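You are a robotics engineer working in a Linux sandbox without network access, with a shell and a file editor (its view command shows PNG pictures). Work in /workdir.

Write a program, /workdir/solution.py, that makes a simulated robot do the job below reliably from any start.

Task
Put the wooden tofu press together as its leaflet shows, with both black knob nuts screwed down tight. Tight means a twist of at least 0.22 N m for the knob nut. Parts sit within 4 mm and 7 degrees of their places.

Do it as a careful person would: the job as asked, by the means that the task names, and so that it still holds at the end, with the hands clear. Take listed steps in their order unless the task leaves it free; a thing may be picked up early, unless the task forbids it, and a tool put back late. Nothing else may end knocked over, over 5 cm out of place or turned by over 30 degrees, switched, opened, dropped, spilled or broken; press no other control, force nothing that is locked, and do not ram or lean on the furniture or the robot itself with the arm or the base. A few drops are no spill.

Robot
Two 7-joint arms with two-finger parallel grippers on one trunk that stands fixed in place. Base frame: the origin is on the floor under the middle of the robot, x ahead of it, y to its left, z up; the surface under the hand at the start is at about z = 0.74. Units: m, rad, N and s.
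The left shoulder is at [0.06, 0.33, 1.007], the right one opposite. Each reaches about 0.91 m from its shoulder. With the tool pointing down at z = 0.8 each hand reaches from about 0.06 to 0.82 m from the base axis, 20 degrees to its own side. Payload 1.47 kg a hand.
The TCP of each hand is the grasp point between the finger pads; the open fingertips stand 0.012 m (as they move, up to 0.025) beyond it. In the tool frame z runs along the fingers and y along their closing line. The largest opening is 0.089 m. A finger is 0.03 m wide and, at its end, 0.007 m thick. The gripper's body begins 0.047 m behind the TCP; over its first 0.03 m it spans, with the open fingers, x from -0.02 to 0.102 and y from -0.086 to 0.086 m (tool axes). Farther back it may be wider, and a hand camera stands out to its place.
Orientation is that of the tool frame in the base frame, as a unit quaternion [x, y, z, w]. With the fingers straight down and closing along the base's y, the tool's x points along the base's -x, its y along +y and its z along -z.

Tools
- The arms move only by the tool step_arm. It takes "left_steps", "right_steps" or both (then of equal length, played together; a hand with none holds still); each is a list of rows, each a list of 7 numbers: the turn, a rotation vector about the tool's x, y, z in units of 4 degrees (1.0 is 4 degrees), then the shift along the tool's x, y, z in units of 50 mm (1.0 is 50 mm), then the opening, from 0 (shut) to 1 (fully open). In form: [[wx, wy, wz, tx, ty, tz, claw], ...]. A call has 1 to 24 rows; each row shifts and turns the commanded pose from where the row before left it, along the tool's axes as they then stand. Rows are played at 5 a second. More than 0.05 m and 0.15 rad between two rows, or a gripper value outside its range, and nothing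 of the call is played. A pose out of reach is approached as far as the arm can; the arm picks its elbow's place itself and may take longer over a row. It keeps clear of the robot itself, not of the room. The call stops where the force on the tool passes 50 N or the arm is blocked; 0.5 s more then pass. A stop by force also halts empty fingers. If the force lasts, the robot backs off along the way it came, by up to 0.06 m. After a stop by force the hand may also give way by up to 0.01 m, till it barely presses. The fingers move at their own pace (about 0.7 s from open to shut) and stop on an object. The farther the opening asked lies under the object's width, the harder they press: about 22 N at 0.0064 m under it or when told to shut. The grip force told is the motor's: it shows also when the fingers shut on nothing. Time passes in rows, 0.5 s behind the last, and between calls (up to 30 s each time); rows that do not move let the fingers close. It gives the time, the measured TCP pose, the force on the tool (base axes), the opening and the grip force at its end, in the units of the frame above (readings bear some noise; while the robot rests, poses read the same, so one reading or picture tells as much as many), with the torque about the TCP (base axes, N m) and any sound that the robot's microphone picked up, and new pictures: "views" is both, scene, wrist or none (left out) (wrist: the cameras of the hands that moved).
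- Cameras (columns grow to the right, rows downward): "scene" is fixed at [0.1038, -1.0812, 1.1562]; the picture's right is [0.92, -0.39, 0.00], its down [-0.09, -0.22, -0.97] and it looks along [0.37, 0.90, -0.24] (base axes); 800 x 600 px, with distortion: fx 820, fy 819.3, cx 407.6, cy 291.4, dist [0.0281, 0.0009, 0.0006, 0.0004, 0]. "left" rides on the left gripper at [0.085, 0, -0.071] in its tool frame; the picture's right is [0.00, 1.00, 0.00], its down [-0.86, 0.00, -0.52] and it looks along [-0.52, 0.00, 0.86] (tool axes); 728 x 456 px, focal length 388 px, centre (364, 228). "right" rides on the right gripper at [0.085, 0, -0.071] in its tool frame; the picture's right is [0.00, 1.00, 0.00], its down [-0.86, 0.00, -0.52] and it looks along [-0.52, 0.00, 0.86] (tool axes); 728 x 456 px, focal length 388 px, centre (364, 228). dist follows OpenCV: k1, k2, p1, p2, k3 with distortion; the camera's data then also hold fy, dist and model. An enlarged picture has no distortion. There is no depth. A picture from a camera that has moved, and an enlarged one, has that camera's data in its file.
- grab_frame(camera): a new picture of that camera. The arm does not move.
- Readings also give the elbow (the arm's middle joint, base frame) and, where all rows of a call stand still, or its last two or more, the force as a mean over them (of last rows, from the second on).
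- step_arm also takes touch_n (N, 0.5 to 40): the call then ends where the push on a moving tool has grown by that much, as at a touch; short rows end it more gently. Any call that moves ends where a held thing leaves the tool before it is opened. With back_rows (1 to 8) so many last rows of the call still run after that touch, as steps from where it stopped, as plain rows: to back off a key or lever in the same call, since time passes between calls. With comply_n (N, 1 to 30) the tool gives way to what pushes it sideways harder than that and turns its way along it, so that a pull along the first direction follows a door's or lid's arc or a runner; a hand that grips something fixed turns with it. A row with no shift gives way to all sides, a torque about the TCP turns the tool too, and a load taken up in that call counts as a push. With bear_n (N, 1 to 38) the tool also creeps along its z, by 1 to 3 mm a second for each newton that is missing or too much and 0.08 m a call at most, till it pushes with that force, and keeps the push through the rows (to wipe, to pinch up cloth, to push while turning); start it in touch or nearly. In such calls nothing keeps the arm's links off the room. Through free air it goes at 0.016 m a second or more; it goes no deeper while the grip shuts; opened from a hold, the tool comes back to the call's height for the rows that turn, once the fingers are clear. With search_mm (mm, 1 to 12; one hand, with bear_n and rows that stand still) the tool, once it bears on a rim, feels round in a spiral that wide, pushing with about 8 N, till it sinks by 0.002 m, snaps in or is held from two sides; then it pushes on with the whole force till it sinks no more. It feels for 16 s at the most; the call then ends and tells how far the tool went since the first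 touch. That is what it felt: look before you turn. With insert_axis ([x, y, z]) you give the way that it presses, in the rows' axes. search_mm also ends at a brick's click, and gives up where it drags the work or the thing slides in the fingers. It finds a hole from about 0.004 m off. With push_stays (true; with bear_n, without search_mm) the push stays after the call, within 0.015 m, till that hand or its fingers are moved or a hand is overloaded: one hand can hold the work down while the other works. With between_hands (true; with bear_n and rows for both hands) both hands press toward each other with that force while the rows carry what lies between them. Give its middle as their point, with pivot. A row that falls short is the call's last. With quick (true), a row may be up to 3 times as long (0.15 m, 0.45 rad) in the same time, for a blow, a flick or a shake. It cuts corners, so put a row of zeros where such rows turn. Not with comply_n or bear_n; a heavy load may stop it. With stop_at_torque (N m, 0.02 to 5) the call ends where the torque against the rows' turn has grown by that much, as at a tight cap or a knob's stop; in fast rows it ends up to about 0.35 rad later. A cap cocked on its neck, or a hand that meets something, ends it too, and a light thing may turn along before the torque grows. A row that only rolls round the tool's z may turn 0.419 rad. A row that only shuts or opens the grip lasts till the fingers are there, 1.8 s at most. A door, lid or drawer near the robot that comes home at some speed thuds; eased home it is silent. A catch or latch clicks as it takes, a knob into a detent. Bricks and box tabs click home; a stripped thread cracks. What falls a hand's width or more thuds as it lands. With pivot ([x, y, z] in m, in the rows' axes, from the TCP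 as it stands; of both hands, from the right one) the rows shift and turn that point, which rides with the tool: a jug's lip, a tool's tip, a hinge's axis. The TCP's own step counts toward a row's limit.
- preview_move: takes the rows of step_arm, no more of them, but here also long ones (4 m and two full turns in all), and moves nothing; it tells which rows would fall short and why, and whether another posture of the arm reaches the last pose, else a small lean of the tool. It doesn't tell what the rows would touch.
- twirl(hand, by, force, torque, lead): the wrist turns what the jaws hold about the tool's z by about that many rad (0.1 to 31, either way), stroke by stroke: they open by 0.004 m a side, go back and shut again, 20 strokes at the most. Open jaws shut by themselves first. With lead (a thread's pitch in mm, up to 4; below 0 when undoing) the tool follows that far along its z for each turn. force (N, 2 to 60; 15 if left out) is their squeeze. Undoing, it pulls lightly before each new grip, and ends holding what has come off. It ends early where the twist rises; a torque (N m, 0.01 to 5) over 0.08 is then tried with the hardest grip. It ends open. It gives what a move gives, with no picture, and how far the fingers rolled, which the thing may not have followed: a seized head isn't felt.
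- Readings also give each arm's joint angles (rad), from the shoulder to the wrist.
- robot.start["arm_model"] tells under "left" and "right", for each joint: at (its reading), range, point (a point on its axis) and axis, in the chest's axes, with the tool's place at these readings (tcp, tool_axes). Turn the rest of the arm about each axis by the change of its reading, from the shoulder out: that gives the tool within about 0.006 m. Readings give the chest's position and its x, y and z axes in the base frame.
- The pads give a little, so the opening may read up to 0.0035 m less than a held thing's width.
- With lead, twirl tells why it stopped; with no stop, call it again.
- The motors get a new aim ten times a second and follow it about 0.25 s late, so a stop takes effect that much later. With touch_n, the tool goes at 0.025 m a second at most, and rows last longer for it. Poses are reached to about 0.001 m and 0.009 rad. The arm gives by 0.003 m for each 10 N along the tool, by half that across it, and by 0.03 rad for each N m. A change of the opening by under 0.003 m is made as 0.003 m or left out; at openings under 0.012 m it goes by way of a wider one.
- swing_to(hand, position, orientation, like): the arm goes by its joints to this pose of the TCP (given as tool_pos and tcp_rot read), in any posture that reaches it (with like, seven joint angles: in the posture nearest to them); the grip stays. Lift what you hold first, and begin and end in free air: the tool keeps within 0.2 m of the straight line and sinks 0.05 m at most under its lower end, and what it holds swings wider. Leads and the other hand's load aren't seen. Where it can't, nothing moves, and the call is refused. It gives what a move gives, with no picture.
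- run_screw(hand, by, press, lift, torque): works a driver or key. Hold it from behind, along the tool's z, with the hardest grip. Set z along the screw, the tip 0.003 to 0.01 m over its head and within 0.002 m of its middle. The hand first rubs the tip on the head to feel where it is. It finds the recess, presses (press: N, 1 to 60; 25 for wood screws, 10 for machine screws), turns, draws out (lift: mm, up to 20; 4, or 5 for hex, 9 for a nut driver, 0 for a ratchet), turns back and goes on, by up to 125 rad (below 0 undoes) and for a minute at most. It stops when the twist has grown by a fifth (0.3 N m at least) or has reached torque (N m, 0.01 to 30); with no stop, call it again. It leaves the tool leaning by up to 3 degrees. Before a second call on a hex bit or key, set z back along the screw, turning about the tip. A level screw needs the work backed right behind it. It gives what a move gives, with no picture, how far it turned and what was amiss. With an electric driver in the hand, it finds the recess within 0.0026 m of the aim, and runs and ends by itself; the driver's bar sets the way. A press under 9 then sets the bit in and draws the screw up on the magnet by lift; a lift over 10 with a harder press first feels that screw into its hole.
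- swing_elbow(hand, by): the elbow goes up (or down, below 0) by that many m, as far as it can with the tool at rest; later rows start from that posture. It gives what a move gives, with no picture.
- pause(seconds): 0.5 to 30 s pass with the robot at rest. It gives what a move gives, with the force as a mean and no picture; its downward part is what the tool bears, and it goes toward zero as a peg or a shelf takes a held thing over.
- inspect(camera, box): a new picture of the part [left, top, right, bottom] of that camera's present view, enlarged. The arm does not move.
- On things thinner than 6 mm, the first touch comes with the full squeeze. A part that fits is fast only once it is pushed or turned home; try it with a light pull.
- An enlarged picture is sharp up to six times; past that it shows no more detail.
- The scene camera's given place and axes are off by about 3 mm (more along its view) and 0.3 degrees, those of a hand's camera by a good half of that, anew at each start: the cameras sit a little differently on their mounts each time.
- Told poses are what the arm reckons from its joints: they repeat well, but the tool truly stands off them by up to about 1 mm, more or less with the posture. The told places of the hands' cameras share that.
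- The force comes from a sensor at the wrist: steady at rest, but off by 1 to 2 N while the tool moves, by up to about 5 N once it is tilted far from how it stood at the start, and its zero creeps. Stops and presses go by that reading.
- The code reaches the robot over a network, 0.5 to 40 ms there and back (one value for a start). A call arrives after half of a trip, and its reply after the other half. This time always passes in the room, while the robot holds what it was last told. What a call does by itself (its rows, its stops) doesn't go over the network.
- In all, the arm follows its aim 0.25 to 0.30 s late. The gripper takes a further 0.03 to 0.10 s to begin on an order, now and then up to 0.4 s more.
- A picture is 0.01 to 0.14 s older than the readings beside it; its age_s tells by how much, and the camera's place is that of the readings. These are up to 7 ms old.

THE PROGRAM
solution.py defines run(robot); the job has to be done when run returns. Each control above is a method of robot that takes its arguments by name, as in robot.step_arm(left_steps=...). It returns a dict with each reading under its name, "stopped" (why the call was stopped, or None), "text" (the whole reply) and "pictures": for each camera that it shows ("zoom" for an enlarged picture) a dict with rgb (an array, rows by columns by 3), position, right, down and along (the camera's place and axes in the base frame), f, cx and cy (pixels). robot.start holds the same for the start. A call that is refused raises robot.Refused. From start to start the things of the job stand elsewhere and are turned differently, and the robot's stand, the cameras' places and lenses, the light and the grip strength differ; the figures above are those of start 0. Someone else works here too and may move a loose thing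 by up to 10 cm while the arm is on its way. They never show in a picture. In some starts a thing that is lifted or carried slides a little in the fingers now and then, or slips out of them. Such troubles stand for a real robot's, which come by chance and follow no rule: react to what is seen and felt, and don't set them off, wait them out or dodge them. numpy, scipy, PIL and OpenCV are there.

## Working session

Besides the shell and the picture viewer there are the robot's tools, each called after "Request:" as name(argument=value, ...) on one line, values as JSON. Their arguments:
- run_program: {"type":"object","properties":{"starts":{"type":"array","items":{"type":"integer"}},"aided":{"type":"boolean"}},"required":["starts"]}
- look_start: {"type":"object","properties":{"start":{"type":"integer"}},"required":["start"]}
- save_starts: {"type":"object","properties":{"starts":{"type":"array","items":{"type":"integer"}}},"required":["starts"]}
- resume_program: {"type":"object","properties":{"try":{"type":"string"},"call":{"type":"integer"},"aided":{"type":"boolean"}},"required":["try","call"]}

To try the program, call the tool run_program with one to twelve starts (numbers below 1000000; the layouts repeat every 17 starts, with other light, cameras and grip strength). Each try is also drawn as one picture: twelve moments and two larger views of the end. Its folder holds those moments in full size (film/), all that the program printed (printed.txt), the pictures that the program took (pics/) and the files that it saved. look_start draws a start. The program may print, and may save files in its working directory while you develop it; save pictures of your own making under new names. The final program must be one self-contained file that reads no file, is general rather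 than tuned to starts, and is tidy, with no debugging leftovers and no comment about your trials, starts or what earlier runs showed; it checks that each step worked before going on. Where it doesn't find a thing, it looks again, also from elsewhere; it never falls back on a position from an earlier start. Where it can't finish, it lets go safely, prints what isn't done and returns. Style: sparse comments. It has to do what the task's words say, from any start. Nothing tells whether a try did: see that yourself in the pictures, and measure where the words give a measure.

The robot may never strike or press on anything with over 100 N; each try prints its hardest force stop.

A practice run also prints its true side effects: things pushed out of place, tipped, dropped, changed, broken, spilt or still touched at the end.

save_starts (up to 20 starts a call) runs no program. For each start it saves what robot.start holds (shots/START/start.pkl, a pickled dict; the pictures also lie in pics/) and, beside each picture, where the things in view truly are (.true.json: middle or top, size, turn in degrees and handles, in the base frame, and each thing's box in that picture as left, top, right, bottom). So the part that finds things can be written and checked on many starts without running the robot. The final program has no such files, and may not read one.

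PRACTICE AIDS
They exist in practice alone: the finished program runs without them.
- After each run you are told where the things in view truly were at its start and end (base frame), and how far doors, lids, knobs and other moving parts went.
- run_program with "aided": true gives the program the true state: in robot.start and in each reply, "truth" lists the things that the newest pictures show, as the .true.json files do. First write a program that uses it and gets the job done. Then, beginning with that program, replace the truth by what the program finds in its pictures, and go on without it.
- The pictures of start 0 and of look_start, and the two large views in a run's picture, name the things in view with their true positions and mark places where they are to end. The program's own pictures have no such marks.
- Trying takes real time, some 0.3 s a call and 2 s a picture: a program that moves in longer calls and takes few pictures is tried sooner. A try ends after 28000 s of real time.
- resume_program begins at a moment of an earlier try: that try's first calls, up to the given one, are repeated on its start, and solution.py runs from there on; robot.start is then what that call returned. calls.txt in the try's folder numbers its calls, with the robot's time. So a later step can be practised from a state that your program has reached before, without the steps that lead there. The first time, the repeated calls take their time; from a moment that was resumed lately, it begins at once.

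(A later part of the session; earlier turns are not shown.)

```bash
cd /workdir; cat src/h_job.py
```

```text
# ---------------------------------------------------------------- the job

FINDING_ORDER = (BAR, DRAIN, SIDE, END, LID, SLEEVE, BLOCK, NUT)
OUTLOOKS = (((0.52, 0.24), (0.78, 0.24)), ((0.46, 0.13), (0.72, 0.33)), ((0.48, 0.35), (0.74, 0.13)))
WATCHED = np.array([0.68, 0.06, TABLE + 0.1])
ATTEMPTS, FAIR_COST = 20, 30


class Job:
    def __init__(self, robot):
        self.robot, self.hands = robot, [Hand(robot, side) for side in ('left', 'right')]
        self.scene, self.avoided, self.outlooks = Scene(), [], itertools.cycle(OUTLOOKS)
        self.surveyed, self.lost = False, []

    # moving about and looking

    def travel(self, hand, goal, opening=None):
        for other in self.hands:
            if other is not hand and not other.parked:
                self.park(other)
        hand.parked = False
        up, across, down = best_way(hand, goal, opening, self.scene.heights(hand.load))
        hand.follow(up, 3)
        hand.straighten()
        hand.opening = opening or hand.opening
        hand.follow(across, 3)
        hand.straighten()
        hand.follow(down, 2, **({'touch_n': GUARD} if goal[2, 3] < TABLE + 0.25 else {}))

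    def park(self, hand):
        hand.parked = True
        self.travel(hand, hand.watching(WATCHED), WIDEST)
        hand.parked = True

    def look_at(self, point, earlier=()):
        """A close picture of the point, from another side than the earlier pictures."""
        heights, options = self.scene.heights(), []
        for hand, distance, tilt, roll in itertools.product(self.hands, (0.24, 0.3), (0, 15, 30, 45), (0, -1, 1, -2, 2)):
            T = hand.facing(point, distance, tilt * DEG, roll)
            eye = apply(T, MOUNT[:3, 3])
            hidden = any(shape.hides(apply(inv(S), eye), apply(inv(S), [point + 0.03 * unit(eye - point)]), 0)[0]
                         for shape, S in self.scene.shapes())
            cost = (0.3 * hand.strain(T) + 3 * heights.cost(apply(T, hand_shape(WIDEST, WIDEST).skin)) + 10 * distance
                    + 8 * (1 - unit(eye - point)[2]) + 0.5 * hand.parked + 3 * hidden
                    + sum(3 * np.exp(-np.square(norm(eye - view.camera[:3, 3]) / 0.08)) for view in earlier))
            options.append((cost, hand, T))
        cost, hand, T = min(options, key=lambda option: option[0])
        if cost == np.inf:
            raise Trouble('no place to look from')
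        self.travel(hand, T, WIDEST)
        return hand.look()

    def look_round(self, point, count, earlier=()):
        views = list(earlier)
        for _ in range(count):
            views.append(self.look_at(point, views))
        return views

    def overview(self):
        views, places = [], next(self.outlooks)
        for hand in self.hands:
            for x, y in places:
                self.travel(hand, hand.facing(np.array([x, 0.03 + y * hand.outward, TABLE]), 0.42, 31 * DEG), WIDEST)
                views.append(hand.look())
        return views

    def survey(self):
        for hand in self.hands:
            hand.go(hand.within_reach(shifted(hand.T, max(1.06 - hand.T[2, 3], 0) * Z)))
        views = self.overview()
        for hand in self.hands:
            hand.table_tint = table_tint([view for view in views if view.hand is hand])
        scene = self.scene = Scene()
        scene.base = Thing(BASE, scene.candidates(BASE, views)[0][1])
        scene.things.append(scene.base)
        for hand in self.hands[::-1]:
            for roll in (-135, -45, 45, 135):
                poses = [hand.facing(apply(scene.base.T, 0.02 * Z), 0.31, tilt * DEG, roll * DEG)
                         for tilt in range(0, 45, 5)]
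                self.travel(hand, min(poses, key=hand.strain))
                views.append(hand.look())
            scene.base.T = calibrate(hand, views[-4:], scene.base.T)
        scene.find_leaflet(views)
        for _ in range(2):
            for kind in FINDING_ORDER:
                self.find_laid_out(kind, views)
            if all(len(scene.of(kind)) == kind.count for kind in STEPS):
                break
            views += self.overview()
        scene.find_holders(views)
        scene.map_table(views)
        self.surveyed = True

    def find_laid_out(self, kind, views):
        scene = self.scene
        for merit, T in scene.candidates(kind, views) if len(scene.of(kind)) < kind.count else ():
            thing = Thing(kind, T)
            if len(scene.of(kind)) == kind.count or scene.collides(thing, T):
                continue
            if FAINT < merit < SURE:
                views.append(self.look_at(thing.middle))
                merit, thing.T = scene.refined(thing, views[-1:], T)
            if merit > LIKELY:
                scene.things.append(thing)

    def find_again(self, kind, views, last):
        """Looks for a part that may lie anyhow, where the pictures suggest it and where it was last."""
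        scene, visited, best = self.scene, [], (0.0, None)
        spots = scene.spots(kind, views) + [(0.4, np.r_[point[:2], TABLE + 0.02]) for point in last]
        self.note('spots', kind.name, *[(round(float(s), 2), *(p * 1e3).round().tolist()) for s, p in spots])
        for _, spot in sorted(spots, key=first, reverse=True):
            if best[0] > CERTAIN or len(visited) > 3 or any(norm((spot - other)[:2]) < 0.06 for other in visited):
                continue
            visited.append(spot)
            close = self.look_round(spot, 3)
            merit, T = scene.locate(kind, close, spot)
            self.note('located', kind, merit, T)
            if merit > FAINT and (merit < CERTAIN or norm(apply(T, kind.middle) - spot) > 0.06):
                spot = apply(T, kind.middle)
                merit, T = scene.locate(kind, self.look_round(spot, 2, close), spot)
                self.note('located', kind, merit, T)
            best = max(best, (merit, T), key=first)
        if best[0] < SURE - 0.05:
            return False
        scene.things.append(Thing(kind, best[1], found=True))
        scene.things[-1].seat = scene.seat_of(kind, best[1])
        return True

    def refresh(self):
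        """Looks over the whole table again."""
        scene = self.scene
        self.lost += [thing for thing in scene.things if thing.lost]
        scene.things = [thing for thing in scene.things if not thing.lost]
        views = self.overview()
        try:
            scene.follow_press(views)
        except Trouble:
            self.find_press(views)
        for thing in [thing for thing in scene.things if thing.seat is None and not thing.found and thing is not scene.base]:
            merit, T = scene.refined(thing, views, thing.T)
            if merit < SURE:
                merit, T = scene.refined(thing, [self.look_at(thing.middle)], thing.T)
                self.note('doubt', thing.kind.name, merit)
            if merit < LIKELY:
                scene.things.remove(thing)
                self.lost.append(thing)
        scene.find_holders(views)
        for kind in STEPS:
            last = [thing.middle for thing in self.lost if thing.kind is kind][-kind.count:]
            while len(scene.of(kind)) < kind.count and self.find_again(kind, views, last):
                pass
        self.check(self.look_round(apply(scene.base.T, 0.04 * Z), 1))

    def find_press(self, views):
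        scene = self.scene
        T = Scene().candidates(BASE, views)[0][1]
        scene.move_base(min((T @ twin for twin in BASE.twins), key=lambda T: apart(T, scene.base.T)[1]))
        scene.follow_press(self.look_round(scene.base.middle, 2))

    # taking and placing

    def take(self, thing, plan):
        scene, hand, grip, name = self.scene, plan.hand, plan.grip, thing.kind.name
        grasp = leaned(plan.start @ grip.T, plan.lean)
        self.travel(hand, hand.within_reach(shifted(grasp, 2 * LIFT * plan.way)), grip.gap)
        merit, T = scene.refined(thing, [hand.look()], plan.start)
        there = merit > LIKELY and np.less(apart(T, plan.start), (8 * MM, 8 * DEG)).all()
        if not there and not thing.found:
            thing.lost = True
            raise Lost(f'the {name} is not where it was seen')
        thing.T, thing.found = T if there else plan.start, False
        grasp = leaned(thing.T @ grip.T, plan.lean)
        hand.go(shifted(grasp, LIFT * plan.way))
        if hand.feel(grasp[:3, 3] - hand.T[:3, 3], step=3 * MM) and apart(hand.T, grasp)[0] > 3 * MM:
            thing.lost = True
            raise Trouble(f'the fingers met something above the {name}')
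        if not hand.close_on(grip.width):
            thing.lost = True
            hand.open(grip.gap)
            raise Trouble(f'the fingers did not close on the {name}')
        held = inv(hand.T) @ thing.T
        slid = (apply(held, thing.kind.middle) - apply(inv(grip.T), thing.kind.middle)) * (1, 0, 1)
        hand.load, hand.grip, thing.seat = thing, grip._replace(T=inv(shifted(inv(grip.T), slid))), None
        self.note('gripped', hand, slid)
        hand.play(between(hand.T, shifted(hand.T, LIFT * way_up(grasp)), 8 * MM))

    def side_views(self, hand, base):
        """The load as the parked hand sees it, in the tool's frame. The base, which stands at base, lines both up."""
        scene, other = self.scene, next(other for other in self.hands if other is not hand)
        body = (hand_shape(hand.grip.width, hand.grip.width), hand.T)
        press, members = scene.press()
        view = other.zoom_on(apply(base, BASE.shape.skin))
        found = fit(press, base, [view], scene.shapes(*members) + [body], [3 * MM] * 3 + [0.002] * 3, scan=2)
        self.note('side', found, base)
        if found.score < LIKELY:
            return []
        view = other.zoom_on(apply(hand.load.T, hand.load.kind.shape.skin)).moved(base @ inv(found.T))
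        view.fingers = Group([(shape, inv(view.tool) @ T) for shape, T in scene.shapes(hand.load) + [body]])
        return [view.moved(inv(hand.T))]

    def held_pose(self, hand, views):
        """Where the load sits in the hand, by views in the tool's frame. It can only slide and turn between the pads."""
        shape, taken = hand.load.kind.shape, inv(hand.grip.T)
        across = np.abs(taken[1, :3]) > 0.7
        loose = np.r_[np.where(across, MM, 6 * MM), np.where(across, 0.1, 0.008)]
        fits = [fit(shape, taken, views, (), loose, reaches, 3) for reaches in ((), (4, 2))]
        fits.append(fit(shape, taken, views, (), loose, (), 3, shifted(taken, -4 * MM * hand.T[2, :3])))
        best = best_of(fits)
        if best.score < 0.8:
            slips = itertools.product(np.arange(-2, 3) * 0.008, [0], np.arange(4) * 0.008, [0], np.arange(-11, 12) * 0.15, [0])
            whole = views[:1] + [view for view in views if view.hand is not hand]
            rough = sorted((fit(shape, nudge(slip) @ taken, whole, (), loose) for slip in slips), key=weight)
            slipped = [fit(shape, found.T, views, (), loose, (2,), 3) for found in rough[-6:]]
            best = max([best] + [found for found in slipped if found.score > best.score + 0.06], key=weight)
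        self.note('held', hand, fits, best, taken)
        if best.score > LIKELY and np.less(apart(best.T, taken), (0.015, 0.2)).all():
            return best.T
        hand.grip = hand.grip._replace(T=inv(best.T if best.score > LIKELY else taken))
        raise Trouble(f'the {hand.load.kind.name} sits askew in the fingers')

    def seat_seen(self, view, kind, place):
        """The place on the base as this picture shows it."""
        scene = self.scene
        base = scene.follow_press([view])
        if kind is not BLOCK:
            return base @ place
        lid = scene.of(LID)[0]
        T = base @ inv(scene.base.T) @ lid.T
        peg = scene.fit(lid, [view], T, (2 * MM, 2 * MM, MM, 0.005, 0.005, 0.02), scan=2)
        return shifted(base @ place, apply(peg.T, 0.05 * Z) - apply(T, 0.05 * Z))

    def aim(self, hand, place, offset, attempt):
        """Brings the load just over its place. Gives how it sits in the hand, and that place."""
        scene, thing, kind = self.scene, hand.load, hand.load.kind
        over = shifted(scene.base.T @ place @ hand.grip.T, (kind.mouth + HOVER) * Z)
        heights, skin = scene.heights(thing), hand.skin()
        asides = [hand.within_reach(shifted(over, 9 * MM * (x * over[:3, 0] + y * over[:3, 1]) * (1, 1, 0) + z * Z))
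                  for z in (8 * MM, 20 * MM) for x in (-1, 1) for y in (-1, 1)]
        self.travel(hand, sorted(asides, key=lambda T: heights.cost(apply(T, skin)))[attempt % 2])
        view = hand.look()
        thing.T = hand.T @ inv(hand.grip.T)
        earlier = [v.moved(inv(hand.T)) for v in (view, *hand.close_ups(view))]
        if kind not in (SLEEVE, NUT):  # from the side, these don't stand out
            earlier += self.side_views(hand, scene.follow_press([view]))
        for look in range(4):
            view = hand.look() if look else view
            held = self.held_pose(hand, earlier + [view.moved(inv(hand.T))] * look) if look < 2 else held
            thing.T = hand.T @ held
            seat = self.seat_seen(view, kind, place)
            if kind.folds > 2:
                seat = swung(seat, seat[:3, 3], Z * spin_of(thing.T[:3, :3] @ seat[:3, :3].T))
            goal = shifted(seat, (kind.mouth + HOVER) * seat[:3, 2] * np.sign(seat[2, 2]) + offset)
            miss = norm((apply(goal, kind.shape.skin) - apply(thing.T, kind.shape.skin))[:, :2], axis=1).max()
            self.note('miss', miss * 1e3)
            if miss > 0.6 * MM:
                hand.go(goal @ inv(held))
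            if look and miss < 1.5 * MM:
                break
        return held, seat

    def lower(self, hand, held, seat):
        """Lowers the load, gently where it meets the press. Gives None once it is in, else where it landed."""
        kind, free = hand.load.kind, (hand.force, hand.torque)

        def left():
            return apply(hand.T @ held, kind.middle)[2] - apply(seat, kind.middle)[2]

        def sink(to, force, step):
            return left() > to and hand.feel((to - left()) * Z, force, step)

        stopped = sink(kind.mouth + 3 * MM, 4, 2.5 * MM) or sink(kind.mouth - 3.5 * MM, 2.5, 0.6 * MM)
        self.note('mouth', left() * 1e3, stopped)
        if stopped and left() > kind.mouth + 4 * MM:
            return np.zeros(3)
        if stopped and left() > kind.home:
            hand.play([shifted(hand.T, -2 * MM * Z)] * 4)
            force, torque = hand.force - free[0], hand.torque - free[1]
            below = (apply(hand.T @ held, kind.shape.skin)[:, 2].min() - hand.T[2, 3]) * Z
            lever = np.cross(Z, torque - np.cross(below, force)) / max(force[2], 1)
            landed = apply(inv(hand.T @ held), hand.T[:3, 3] + lever + below)
            allowed = min(0.25 / (norm(lever) + 1e-6), 7) - force[2]
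            self.note('landed', left() * 1e3, force, landed * 1e3, allowed)
            if kind is END or force[2] > 1.5 and allowed < 1 or sink(kind.mouth - 3.5 * MM, max(allowed, 2.5), 0.5 * MM):
                return None if left() < kind.home else landed
        if kind in (END, BAR):  # these slide the last bit by themselves: pushed, they lever a board over or jam
            sink(kind.home - 7 * MM, 6, 3 * MM)
        elif not sink(3 * MM, 6, 3 * MM) or not sink(3 * MM, 10, MM):
            sink(-3.5 * MM, 4, MM)
        self.note('down', left() * 1e3)
        return None if left() < kind.home else np.zeros(3)

    def insert(self, hand, place):
        """Lowers the load into its place on the base and lets go."""
        thing, kind, offset = hand.load, hand.load.kind, np.zeros(3)
        for attempt in range(7):
            held, seat = self.aim(hand, place, offset, attempt)
            hover = hand.T
            landed = self.lower(hand, held, seat)
            if landed is None:
                hand.release()
                thing.T = self.scene.base.T @ place
                return
            missed = (apply(hand.T @ held, kind.middle) - apply(seat, kind.middle)) * (1, 1, 0)
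            rim = np.sign(landed) * (np.abs(landed) > kind.rim) * (1, 1, 0)
            if rim.any():
                offset = (offset + missed) / 2 - seat[:3, :3] @ rim * 1.1 * MM
            else:
                offset = seat[:3, :3] @ turn(Z * (attempt * 2.4)) @ Y * 1.2 * MM * (attempt > 0)
            self.note('retry', offset * 1e3)
            hand.go(shifted(hand.T, (hover[2, 3] - hand.T[2, 3]) * Z))
        raise Trouble(f'the {kind.name} does not go in')

    def check(self, views, new=None):
        """Makes sure that the new part sits in its place, and the boards too as long as they stand open."""
        scene = self.scene
        boards = [] if scene.seated(BAR) else scene.seated(SIDE) + scene.seated(END)
        things = dict.fromkeys([new] * bool(new) + boards)
        for thing in [thing for thing, found in scene.misplaced(things, views) if thing is new or found.seen > 30]:
            for _, found in scene.misplaced([thing], self.look_round(thing.middle, 2)):
                stuck = found.score > 0.65
                thing.seat, thing.T, thing.found, thing.lost = None, found.T, stuck, not stuck
                raise Lost(f'the {thing.kind.name} does not sit in its place')

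    def take_out(self, thing):
        """Stands a part that is in the way of an earlier one on the table."""
        plan = self.plan(thing, thing.T, [self.scene.stop_overs(thing, [np.eye(4)]), [thing.T]], np.inf)
        if not plan:
            raise Trouble(f'the {thing.kind.name} does not come out again')
        self.take(thing, plan)
        self.put_down(plan.hand, plan.goal)

    def put_down(self, hand, goal):
        """Stands the load on the table."""
        thing = hand.load
        self.travel(hand, hand.within_reach(shifted(goal @ hand.grip.T, LIFT * Z)))
        view = hand.look()
        with suppress(Trouble):
            views = [v.moved(inv(hand.T)) for v in (view, *hand.close_ups(view))]
            hand.grip = hand.grip._replace(T=inv(self.held_pose(hand, views)))
        hand.go(shifted(goal @ hand.grip.T, HOVER * Z))
        hand.feel(-2 * HOVER * Z, 2.5, MM)
        self.note('stood', lowest(thing.kind, hand.T @ inv(hand.grip.T)) * 1e3 - 740)
        hand.release()
        thing.T = fallen(thing.kind, goal)

    def put_away(self, hand):
        """Frees the hand by standing its load on a free place."""
        thing, grip, kind = hand.load, hand.grip, hand.load.kind
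        heights, skin = self.scene.heights(thing), hand_shape(grip.width, grip.gap).skin
        for rests in ([np.eye(4)], kind.tipped, [squared(kind, hand.T @ inv(grip.T), np.pi)]):
            goals = self.scene.stop_overs(thing, [rest @ twin for rest in rests for twin in kind.twins[:4]])
            costs = [hand.strain(T @ grip.T) + heights.cost(apply(T @ grip.T, skin)) for T in goals]
            if min(costs, default=np.inf) < np.inf:
                return self.put_down(hand, goals[np.argmin(costs)])
        raise Trouble(f'no free place for the {kind.name}')

    def plan(self, thing, T, stages, bound):
        """The first move of a chain that takes the thing from T through one pose of each stage."""
        kind, goals, heights = thing.kind, stages[0], self.scene.heights(thing)
        rise = LIFT if stages[1:] else kind.mouth + HOVER
        for _ in range(3):
            plan = best_plan(kind, T, goals, rise, heights, self.hands, self.avoided, bound)
            if plan is None or not stages[1:] or self.plan(thing, fallen(kind, plan.goal), stages[1:], bound):
                return plan
            goals = [G for G in goals if np.greater(apart(G, plan.goal), (0.1, 40 * DEG)).any()]
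        return None

    def detour(self, thing, seats):
        """The first move for a part that no one grip takes to a seat."""
        kind = thing.kind
        upright, tipped, as_is = (self.scene.stop_overs(thing, rests) for rests in
                                  ([np.eye(4)], kind.tipped, [squared(kind, thing.T, np.pi)]))
        chains = [[upright], [tipped], [tipped, upright], [as_is], [as_is, upright], [as_is, tipped],
                  [as_is, tipped, upright]]
        for bound, chain in itertools.product((FAIR_COST, np.inf), chains):
            plan = self.plan(thing, thing.T, chain + [seats], bound)
            if plan:
                return plan
        thing.lost = True
        raise Trouble(f'the {kind.name} lies where neither hand can take it')

    def install(self, kind):
        """Puts one part of that kind in, or stands it where it can be gripped better."""
        scene = self.scene
        for end in scene.seated(END) * (kind is SIDE):
            self.take_out(end)
        twins = [about(Z, angle) for angle in range(0, 360, 15)] if kind is NUT else kind.twins
        seats = {k: [scene.base.T @ seat @ twin for twin in twins] for k, seat in scene.free_seats(kind).items()}
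        plans = {(thing, k): self.plan(thing, thing.T, [seats[k]], FAIR_COST)
                 for thing in scene.of(kind) if thing.seat is None for k in seats}
        if not plans:
            raise Trouble(f'one {kind.name} is missing')
        costs = {pair: plan.cost if plan else FAIR_COST for pair, plan in plans.items()}
        totals = {(thing, k): sum(costs[other, j] for other, j in costs if (other is thing) == (j == k))
                  for thing, k in costs}
        thing, k = min(costs, key=lambda pair: (not pair[0].found, totals[pair], costs[pair]))
        plan = plans[thing, k] or self.detour(thing, sum(seats.values(), []))
        self.note('plan', thing, k if plans[thing, k] else 'aside', plan)
        hand, place = plan.hand, inv(scene.base.T) @ plan.goal
        try:
            self.take(thing, plan)
            if not plans[thing, k]:
                return self.put_down(hand, plan.goal)
            self.insert(hand, place)
        except Trouble as trouble:
            if not isinstance(trouble, Lost):
                self.avoided.append((hand, (plan.goal if hand.load else plan.start) @ plan.grip.T))
            raise
        thing.seat = k
        self.check([hand.look()], thing)

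    # screwing down

    def tighten(self, nut):
        scene = self.scene
        scene.follow_press([self.look_at(apply(scene.base.T, 0.04 * Z))])
        wrench = Wrench(nut.T, scene.base.T[2, 3] + BAR_TOP * MM, scene.heights(nut), self.hands)
        hand, turned, hardest = wrench.hand, 0, []
        self.note('strokes', hand.side, np.arccos(-wrench.grip.T[2, 2]) / DEG, wrench.low / DEG, wrench.high / DEG)
        self.travel(hand, shifted(wrench.at(wrench.high), LIFT * Z), wrench.grip.gap)
        for stroke in range(70):
            seen = scene.follow_nut(nut, hand.look(), wrench.T)
            self.note('nut', seen, wrench.T, turned)
            if seen.score < LIKELY or turned > 10 * 2 * np.pi:
                break
            scene.move_base(shifted(scene.base.T, seen.T[:3, 3] - nut.T[:3, 3]))
            wrench.T = nut.T = flat_pose(*seen.T[:2, 3], yaw_of(seen.T), seen.T[2, 3])
            start = wrench.high + 0.1 - (wrench.high + 0.1 - yaw_of(wrench.T)) % (SIXTH / 2)
            if not stroke:
                hand.go(shifted(wrench.at(start), LIFT * Z))
                if hand.feel(-LIFT * Z) and apart(hand.T, wrench.at(start))[0] > 3 * MM:
                    break
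            wrench.swing(start)
            twist, slipped = wrench.stroke()
            self.note('stroke', twist, slipped, wrench)
            turned += start - wrench.angle
            if twist > (TIGHT / 2 if slipped else UTMOST):
                hardest.append(twist)
            if sum(twist > TIGHT for twist in hardest) > 1 or len(hardest) > 4:
                nut.tight = max(hardest) > TIGHT and wrench.T[2, 3] < wrench.bottom + 3 * MM
                break
            wrench.swing(wrench.high)
        hand.rise(LIFT)
        if not nut.tight:
            self.check([hand.look()], nut)
            raise Trouble('the knob nut did not get tight')

    # the whole job

    def assemble(self):
        scene = self.scene
        for _ in range(30):
            if scene.wanting():
                self.install(scene.wanting()[0])
        if scene.wanting():
            raise Trouble(f'the {scene.wanting()[0].name} is not in yet')
        for nut in scene.of(NUT):
            if not nut.tight:
                self.tighten(nut)

    def free_hands(self):
        for hand in self.hands:
            if hand.load:
                try:
                    hand.rise(LIFT)
                    self.put_away(hand)
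                except Trouble:
                    if hand.load:
                        hand.load.lost = True
                        hand.feel(-0.3 * Z, 3)
                        hand.release()
            if hand.T[2, 3] < TABLE + 0.2:
                hand.open(max(hand.opening, hand.gap + 2 * PLAY))
                hand.rise(TABLE + 0.2 - hand.T[2, 3])
            if abs(hand.joints[2]) > 1.2 and hand.T[2, 3] > TABLE + 0.17:
                hand.swing_to(hand.watching(WATCHED))

    def work(self):
        for attempt in range(ATTEMPTS):
            try:
                if self.surveyed:
                    self.refresh()
                else:
                    self.survey()
                self.assemble()
                break
            except (Trouble, self.robot.Refused) as trouble:
                print(f'Trouble: {trouble}')
                with suppress(Trouble):
                    self.free_hands()
        for hand in self.hands:
            with suppress(Trouble):
                self.park(hand)
        self.report()

    def report(self):
        scene = self.scene
        left = [f'{kind.count - len(scene.seated(kind))} {kind.name} to put in' for kind in scene.wanting()]
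        loose = NUT.count - sum(nut.tight for nut in scene.of(NUT))
        if loose:
            left.append(f'{loose} knob nut to tighten')
        print('Not done: ' + ', '.join(left) if left else 'The press is together and both knob nuts are tight.')

    def note(self, *args):
        pass


def run(robot):
    Job(robot).work()
```

```bash
cd /workdir; cat src/a_geometry.py src/b_parts.py
```

```text
"""Puts the wooden tofu press together as its leaflet shows and tightens both knob nuts."""
import copy
import itertools
from collections import namedtuple
from contextlib import suppress
from functools import lru_cache

import cv2
import numpy as np
from scipy import fft, ndimage
from scipy.optimize import least_squares
from scipy.spatial import ConvexHull
from scipy.spatial.transform import Rotation

MM = 1e-3
DEG = np.pi / 180
TABLE = 0.74
X, Y, Z = np.eye(3)
norm = np.linalg.norm


class Trouble(Exception):
    pass


class Lost(Trouble):
    """A part has fallen or is not where it was seen."""


# ---------------------------------------------------------------- poses

def turn(vector):
    return cv2.Rodrigues(np.asarray(vector, float))[0]


def turn_vector(R):
    return Rotation.from_matrix(R).as_rotvec()


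def pose(p=(0, 0, 0), R=np.eye(3)):
    T = np.eye(4)
    T[:3, :3], T[:3, 3] = R, p
    return T


def flat_pose(x, y, yaw, z=TABLE):
    return pose((x, y, z), turn(Z * yaw))


def inv(T):
    return pose(-T[:3, :3].T @ T[:3, 3], T[:3, :3].T)


def apply(T, P):
    return np.asarray(P) @ T[:3, :3].T + T[:3, 3]


def spread(poses, P):
    return P @ poses[:, :3, :3].swapaxes(1, 2) + poses[:, None, :3, 3]


def shifted(T, by):
    return pose(T[:3, 3] + by, T[:3, :3])


def nudge(six):
    return pose(six[:3], turn(six[3:]))


def yaw_of(T):
    return np.arctan2(T[1, 0], T[0, 0])


def spin_of(R):
    """The turn about z that comes nearest to R."""
    return np.arctan2(R[1, 0] - R[0, 1], R[0, 0] + R[1, 1])


def wrap(angle):
    return (angle + np.pi) % (2 * np.pi) - np.pi


def unit(v):
    return v / (norm(v, axis=-1, keepdims=True) + 1e-12)


def dot(a, b):
    return (a * b).sum(-1)


def bell(offsets):
    return np.exp(-0.5 * np.square(offsets).sum(-1))


def first(pair):
    return pair[0]


def between(A, B, step=0.035, turn_step=0.1):
    """Even steps from pose A, which is left out, to pose B."""
    shift, spin = B[:3, 3] - A[:3, 3], turn_vector(B[:3, :3] @ A[:3, :3].T)
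    n = int(max(norm(shift) / step, norm(spin) / turn_step)) + 1
    return [pose(A[:3, 3] + s * shift, turn(s * spin) @ A[:3, :3]) for s in np.arange(1, n + 1) / n]


def swung(T, point, vector):
    """T turned about an axis through the point."""
    R = turn(vector)
    return pose(point - R @ point, R) @ T


def apart(A, B):
    """Distance and angle between two poses."""
    return norm(A[:3, 3] - B[:3, 3]), norm(turn_vector(A[:3, :3].T @ B[:3, :3]))


# ---------------------------------------------------------------- shapes

def rect(hx, hy, z, x=0, y=0):
    return np.array([(x - hx, y - hy, z), (x + hx, y - hy, z), (x + hx, y + hy, z), (x - hx, y + hy, z)], float)


def circle(r, z, x=0, y=0, n=24, lobes=0.0):
    a = np.arange(n) * 2 * np.pi / n
    r = r * (1 + lobes * np.sin(6 * a))
    return np.stack([x + r * np.cos(a), y + r * np.sin(a), np.full(n, float(z))], 1)


class Shape:
    """Convex solids and the edges that a picture shows of them. Built in mm, kept in m."""

    def __init__(self, pitch=2.0, grain=4.0):
        self.pitch, self.grain = pitch, grain * MM
        self.solids, self.corners, self.tubes = [], [], []
        self.points, self.tangents, self.skin = np.zeros((0, 3)), np.zeros((0, 3)), np.zeros((0, 3))

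    def solid(self, *corners):
        corners = np.vstack(corners) * MM
        hull = ConvexHull(corners)
        self.solids.append(np.unique(hull.equations.round(7), axis=0))
        self.corners.append(corners)
        skin = []
        for a, b, c in corners[hull.simplices]:
            n = int(max(norm(b - a), norm(c - a), norm(c - b)) / (0.75 * self.grain)) + 1
            i, j = np.nonzero(np.add.outer(np.arange(n + 1), np.arange(n + 1)) <= n)
            skin.append(a + np.outer(i / n, b - a) + np.outer(j / n, c - a))
        skin = np.vstack([corners, *skin])
        self.skin = np.vstack([self.skin, skin[np.unique((skin / self.grain).round(), axis=0, return_index=True)[1]]])

    def box(self, hx, hy, z0, z1, x=0, y=0):
        self.solid(rect(hx, hy, z0, x, y), rect(hx, hy, z1, x, y))

    def tube(self, r, z0, z1, x=0, y=0):
        self.solid(circle(r, z0, x, y), circle(r, z1, x, y))
        self.tubes.append(np.array([r, z0, z1, x, y]) * MM)

    def line(self, a, b):
        a, b = np.array(a, float), np.array(b, float)
        n = max(1, round(norm(b - a) / self.pitch))
        self.points = np.vstack([self.points, (a + np.outer((np.arange(n) + 0.5) / n, b - a)) * MM])
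        self.tangents = np.vstack([self.tangents, np.tile(unit(b - a), (n, 1))])

    def loop(self, corners):
        for a, b in zip(corners, np.roll(corners, -1, 0)):
            self.line(a, b)

    def ring(self, *args, **kwargs):
        points = circle(*args, **kwargs)
        self.points = np.vstack([self.points, points * MM])
        self.tangents = np.vstack([self.tangents, unit(np.roll(points, -1, 0) - np.roll(points, 1, 0))])

    def posts(self, hx, hy, z0, z1):
        for a, b in zip(rect(hx, hy, z0), rect(hx, hy, z1)):
            self.line(a, b)

    def edges(self, eye):
        """Edge points and their directions, with the outlines of round parts as seen from eye."""
        points, tangents = [self.points], [self.tangents]
        for r, z0, z1, x, y in self.tubes:
            away = np.hypot(eye[0] - x, eye[1] - y)
            if away > 1.5 * r:
                z = np.arange(z0 + MM, z1 - MM, self.pitch * MM)
                for side in (-1, 1):
                    a = np.arctan2(eye[1] - y, eye[0] - x) + side * np.arccos(r / away)
                    points.append(np.outer(z, Z) + (x + r * np.cos(a), y + r * np.sin(a), 0))
                    tangents.append(np.tile(Z, (len(z), 1)))
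        return np.vstack(points), np.vstack(tangents)

    def holds(self, points, grown):
        return any(((points @ faces[:, :3].T + faces[:, 3]).max(1) < grown).any() for faces in self.solids)

    def hides(self, eye, points, grown):
        """Which of the points the solids, grown by so much, hide from eye."""
        hidden = np.zeros(len(points), bool)
        rays = points - eye
        for faces in self.solids:
            outside = faces[:, :3] @ eye + faces[:, 3] - grown
            rate = rays @ faces[:, :3].T
            rate[np.abs(rate) < 1e-9] = 1e-9
            at = -outside / rate
            hidden |= np.where(rate < 0, at, 0).max(1) < np.minimum(np.where(rate > 0, at, 1).min(1), 1)
        return hidden


class Group:
    """Shapes that stand fixed to each other, each with its pose."""

    def __init__(self, members):
        self.members = members

    def edges(self, eye):
        found = [(T, *shape.edges(apply(inv(T), eye))) for shape, T in self.members]
        return np.vstack([apply(T, p) for T, p, _ in found]), np.vstack([t @ T[:3, :3].T for T, _, t in found])

    def hides(self, eye, points, grown):
        return np.any([shape.hides(apply(inv(T), eye), apply(inv(T), points), grown) for shape, T in self.members], 0)


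# The parts: origin in the middle of the underside, x along the part, z up.
BASE_TOP, SLOT_FLOOR, POCKET_FLOOR, ROD_TOP = 23, 13, 19, 143
SLOT_Y, SIDE_Y, GROOVE_X, ROD_X = 36, 36.4, 65, 105
BAR_TOP, RACK_TOP, THREAD_PITCH = 122, 22, 1.25
LEAFLET_LEAN = 31 * DEG


def base_shape():
    s = Shape(3)
    s.box(125, 60, 0, SLOT_FLOOR)
    s.box(56, 26, 0, POCKET_FLOOR)
    s.loop(rect(125, 60, BASE_TOP))
    s.loop(rect(57, 27, BASE_TOP))
    s.posts(125, 60, 2, BASE_TOP)
    for k in (-1, 1):
        s.box(19.75, 60, 0, BASE_TOP, x=k * 105.25)
        s.box(125, 8, 0, BASE_TOP, y=k * 52)
        s.box(34, 28, 0, BASE_TOP, x=k * 91)
        s.box(57, 0.5, 0, BASE_TOP, y=k * 27.5)
        s.loop(rect(85.5, 8, BASE_TOP, y=k * (SLOT_Y + 0.1)))
        s.tube(4, BASE_TOP, ROD_TOP - 2, x=k * ROD_X)
        s.ring(3, ROD_TOP, x=k * ROD_X, n=16)
        s.solid(circle(4, ROD_TOP - 2, x=k * ROD_X), circle(3, ROD_TOP, x=k * ROD_X))
    return s


def drain_shape():
    s = Shape(2.5)
    s.box(55.5, 25.5, 0, 13)
    s.loop(rect(55.5, 25.5, 1))
    s.posts(55.5, 25.5, 2, 17)
    for i in range(-3, 4):
        s.box(5, 25.5, 13, 18, x=i * 16.7)
        s.loop(rect(4.6, 25.5, 18, x=i * 16.7))
    return s


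def side_shape():
    """The grooves are in the face toward +y."""
    s = Shape(2.5)
    s.box(85, 4, 0, 62, y=-2)
    s.box(58.5, 6, 0, 62)
    s.line((-85, -6, 62), (85, -6, 62))
    s.line((-58, 6, 62), (58, 6, 62))
    s.loop(rect(85, 6, 1.5))
    s.posts(85, 6, 2, 62)
    for k in (-1, 1):
        s.box(6.75, 6, 0, 62, x=k * 78.25)
        s.line((k * 85, -6, 62), (k * 85, 6, 62))
        s.line((k * 72, 6, 62), (k * 85, 6, 62))
        s.line((k * 59, 2, 62), (k * 71, 2, 62))
        for x, top in ((59.5, 58), (70.5, 72)):
            s.line((k * x, 6, 2), (k * x, 6, 59))
            s.line((k * top, 2, 62), (k * top, 6, 62))
        for x, z in itertools.product(range(-40, 41, 20), (29.3, 43.4)):
            s.loop(circle(2.1, 0, n=6)[:, [0, 2, 1]] + (x, k * 6, z))
    return s


def end_shape():
    s = Shape()
    s.solid(rect(32.3, 3.8, 0), rect(33.5, 5, 1.5), rect(33.5, 5, 50.5), rect(32.3, 3.8, 52))
    for z, shoulder in ((0, 1.5), (52, 50.5)):
        s.loop(rect(32.3, 3.8, z))
        s.loop(rect(33.5, 5, shoulder))
    s.posts(33.5, 5, 2, 50)
    return s


def lid_shape():
    s = Shape()
    s.box(58.5, 28.5, 0, 10)
    s.box(23.7, 10.7, 10, 39.6)
    s.tube(5, 40, 50)
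    s.solid(circle(5, 50), circle(3, 54))
    s.loop(rect(58.5, 28.5, 10))
    s.loop(rect(58.5, 28.5, 1.2))
    s.loop(rect(23.7, 10.7, 39.6))
    s.posts(23.7, 10.7, 11, 39)
    s.posts(58.5, 28.5, 2, 10)
    s.ring(3, 54, n=12)
    return s


def block_shape():
    s = Shape(1.5)
    s.tube(19, 0, 26)
    for z, lip in ((0.6, 0), (25.4, 26)):
        s.ring(19, z, n=60)
        s.ring(7.1, lip)
        s.ring(5.6, abs(lip - 1.5))
    return s


def sleeve_shape():
    s = Shape()
    s.tube(10, 0, 81)
    for z, lip in ((0.6, 0), (80.4, 81)):
        s.ring(10, z, n=40)
        s.ring(5.4, lip)
        s.skin = np.vstack([s.skin, circle(7.7, lip, n=12) * MM])
    return s


def bar_shape():
    s = Shape(3)
    s.box(122, 15, 0, 18)
    s.posts(121.8, 14.8, 1, 17)
    for z in (0.2, 17.8):
        s.loop(rect(121.8, 14.8, z))
    for z, k in itertools.product((0, 18), (-1, 1)):
        s.ring(5, z, x=k * ROD_X, n=20)
    return s


def nut_shape():
    """A knob with six lobes on a boss. It is held best across x or y, just beside its lobes."""
    s = Shape(1.5)
    s.solid(circle(15.4, 6.3), circle(15.4, 17), circle(14.5, 18))
    for angle in (15, 75, 135):
        s.solid(np.vstack([rect(16.7, 2, 6.3), rect(16.7, 2, 17)]) @ turn(Z * angle * DEG).T)
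    s.tube(11, 0, 6.3)
    for r, z, n in ((15.3, 18, 72), (16.25, 17, 72), (16.25, 6.3, 72), (4.2, 18, 24), (4.2, 0, 24)):
        s.ring(r, z, n=n, lobes=0.047)
    return s


def leaflet_shape():
    """The sheet's lower outline and its brown picture. Origin in the middle of the lower edge; it leans toward +y."""
    s = Shape(3)
    lean = turn(X * (np.pi / 2 - LEAFLET_LEAN)).T
    s.loop(rect(70.5, 33, 0, x=127.5, y=46) @ lean)
    for k in (-1, 1):
        s.line(k * 213 * X, k * 110 * X)
        s.line(k * 213 * X, (k * 213, 100, 0) @ lean)
    return s


def leaflet_bulk():
    s = Shape()
    for y in range(0, 170, 10):
        s.corners.append(rect(215, 5, (y + 10) / np.tan(LEAFLET_LEAN), y=y + 5) * MM)
    return s


def rack_shape():
    s = Shape(3)
    s.box(90, 68, 0, 8)
    for y, half in ((-62, 6), (-24, 16), (24, 16), (62, 6)):
        s.box(90, half, 0, RACK_TOP, y=y)
        s.loop(rect(90, half, RACK_TOP, y=y))
    return s


def slot_shape():
    """What the drying rack hides of a board that stands in it."""
    s = Shape(grain=50)
    s.box(95, 30, 0, 15)
    return s


def stand_shape():
    s = Shape()
    s.box(60, 28, 0, 10)
    s.loop(rect(60, 28, 10))
    for k in (-1, 1):
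        s.tube(4, 10, 30, x=k * 32)
    return s


def finger_tip(gap):
    return np.interp(gap, (0, 0.018, 0.036, 0.053, 0.07, 0.089), (0.0248, 0.025, 0.0242, 0.022, 0.0183, 0.012))


@lru_cache(None)
def fingers_shape(gap):
    s = Shape(grain=50)
    half, tip = gap / 2 / MM, finger_tip(gap) / MM
    for k in (-1, 1):
        s.box(15, 3.5, tip - 40, tip, y=k * (half + 3.5))
        s.box(15, 7, tip - 70, tip - 9, y=k * (half + 7))
    return s


@lru_cache(None)
def hand_shape(width, gap):
    """All that a hand takes up while its fingers go between gap and width."""
    s = Shape(grain=3)
    inner, outer, tip = width / 2 / MM + 3, gap / 2 / MM, finger_tip(width) / MM
    for k, (thick, z0, z1) in itertools.product((-1, 1), ((7, tip - 9, tip), (13, -12, tip - 9), (17, -30, -12))):
        s.box(15, (outer + thick - inner) / 2, z0, z1, y=k * (outer + thick + inner) / 2)
    s.grain = 6 * MM
    knuckle = 60 + 0.6 * outer
    for k in (-1, 1):
        s.solid(rect(9, 7, -28, y=k * (outer + 10)), rect(9, 15, -55, y=k * (knuckle - 15)),
                rect(9, 15, -85, y=k * (knuckle - 15)))
    s.solid(rect(24, 50, -47), rect(24, 50, -70), rect(38, 50, -100))
    s.box(12, 17, -113, -76, x=-45)
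    s.box(18, 19, -98, -61, x=91)
    s.box(25, 10, -120, -90, x=55)
    s.grain = 20 * MM
    s.solid(circle(52, -100, n=12), circle(62, -300, n=12))
    return s


def about(axis, degrees, middle=0.0):
    """A turn of a part about the point so many mm above its origin."""
    return swung(np.eye(4), middle * MM * Z, axis * degrees * DEG)


def cocked(axis, degrees, edge, up=0.0):
    """A part turned about the edge that lies so many mm from its origin, and raised."""
    return shifted(swung(np.eye(4), np.cross(axis, Z) * edge * MM, axis * degrees * DEG), up * MM * Z)


class Kind:
    """What is known of a part.

    floor: how high above the table it is laid out; body: half sizes and middle height of the box that the fingers
    take; pinches: the axes that they may close along; twins: poses that look and fit the same; seats: its places on
    the base; mouth: how far above its seat it first meets the press; home: how far above its seat it is safely in;
    rim: a touch farther than this from its middle means that it has landed on the rim there; tipped: turns in which
    it is let go between two grips, either to stand on end or to fall upright; stuck: other poses that it may have at
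    its seat.
    """

    def __init__(self, name, shape, colour, count=1, floor=0, body=(0, 0, 0, 0), pinches=(Y,), folds=2, flips=False,
                 seats=(), mouth=0, home=0, rim=(np.inf, np.inf), tipped=(), stuck=()):
        self.name, self.shape, self.colour, self.count, self.floor = name, shape, colour, count, floor * MM
        self.half, self.middle, self.pinches = np.array(body[:3]) * MM, body[3] * MM * Z, pinches
        self.folds, self.round = folds, folds > 6
        self.mouth, self.home, self.rim = mouth * MM, home * MM, np.r_[rim, np.inf] * MM
        self.twins = [about(Z, 360 * k / folds) @ about(X, flip, body[3])
                      for k in range(folds) for flip in ((0, 180) if flips else (0,))]
        self.seats = [flat_pose(x * MM, y * MM, yaw * DEG, z * MM) for x, y, z, yaw in seats]
        self.tipped, self.stuck = [about(axis, angle) for axis, angle in tipped], stuck
        self.lookalikes = [about(axis, 180, body[3]) for axis in (0 * X, X, Y, Z)[:1 if flips else 4 // min(folds, 2)]]


WOOD, DARK_WOOD, PALE_WOOD = (0.42, -0.01, -0.1), (0.33, -0.05, -0.42), (0.33, 0.04, 0.12)
WHITE, BLACK, GREEN = (0.02, 0, 0.25), (-0.03, -0.01, -0.5), (-0.17, 0.18, -0.3)
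BASE = Kind('base', base_shape(), WOOD)
DRAIN = Kind('drain board', drain_shape(), DARK_WOOD, body=(55.5, 25.5, 9, 9), pinches=(Y, Z),
             seats=[(0, 0, POCKET_FLOOR, 0)], mouth=4, home=2.5, rim=(28, 14), tipped=[(Y, 90), (X, 55)])
SIDE = Kind('side board', side_shape(), PALE_WOOD, 2, floor=8, body=(85, 6, 31, 31), pinches=(Y, Z), folds=1,
            seats=[(0, -SIDE_Y, SLOT_FLOOR, 0), (0, SIDE_Y, SLOT_FLOOR, 180)], mouth=10, home=5, rim=(35, np.inf),
            tipped=[(Y, 90), (Y, -90)], stuck=[cocked(X, lean, 5) for lean in (11, 15, 19)])
END = Kind('end board', end_shape(), PALE_WOOD, 2, floor=8, body=(33.5, 5, 26, 26), pinches=(Y, X, Z), flips=True,
           seats=[(k * GROOVE_X, 0, BASE_TOP, 90) for k in (-1, 1)], mouth=52, home=22, rim=(12, np.inf),
           tipped=[(Y, 90)], stuck=[pose(up * MM * Z) for up in range(7, 50, 7)])
LID = Kind('lid', lid_shape(), WOOD, body=(24, 11, 15, 25), pinches=(Y, X), seats=[(0, 0, 37, 0)], mouth=38,
           home=9, rim=(30, 15), tipped=[(X, 25), (X, 40)],
           stuck=[cocked(k * Y, lean, 58) for k in (-1, 1) for lean in (7, 13, 19)])
BLOCK = Kind('pressing block', block_shape(), DARK_WOOD, body=(19, 19, 13, 13), folds=24, flips=True,
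             seats=[(0, 0, 77, 0)], mouth=14, home=4)
SLEEVE = Kind('sleeve', sleeve_shape(), WHITE, 2, floor=10, body=(10, 10, 40.5, 40.5), folds=24, flips=True,
              seats=[(k * ROD_X, 0, BASE_TOP, 0) for k in (-1, 1)], mouth=120, home=30)
BAR = Kind('cross bar', bar_shape(), DARK_WOOD, body=(122, 15, 9, 9), pinches=(Y, Z), flips=True,
           seats=[(0, 0, 104, 0)], mouth=39, home=27, tipped=[(X, 40), (X, 50)],
           stuck=[cocked(k * Y, lean, ROD_X, up) for k in (-1, 1) for lean, up in
                  ((2, 0), (4.5, 0), (4.5, 7), (4.5, 14), (4.5, 21), (10, 0))])
NUT = Kind('knob nut', nut_shape(), BLACK, 2, body=(16.4, 16.4, 6, 12), pinches=(Y, X), folds=6,
           seats=[(k * ROD_X, 0, 130, 0) for k in (-1, 1)], mouth=13, home=3.3, tipped=[(Y, 90), (Y, 25)],
           stuck=[flat_pose(0, 0, angle * DEG, z * MM) for angle in (0, 20, 40) for z in (0, -6)])
LEAFLET = Kind('leaflet', leaflet_shape(), None, folds=1)
HOLDERS = Kind('drying rack', rack_shape(), GREEN), Kind('peg stand', stand_shape(), GREEN)
LEAFLET_BULK, SLOT = leaflet_bulk(), slot_shape()
STEPS = (DRAIN, SIDE, END, LID, BLOCK, SLEEVE, BAR, NUT)
```

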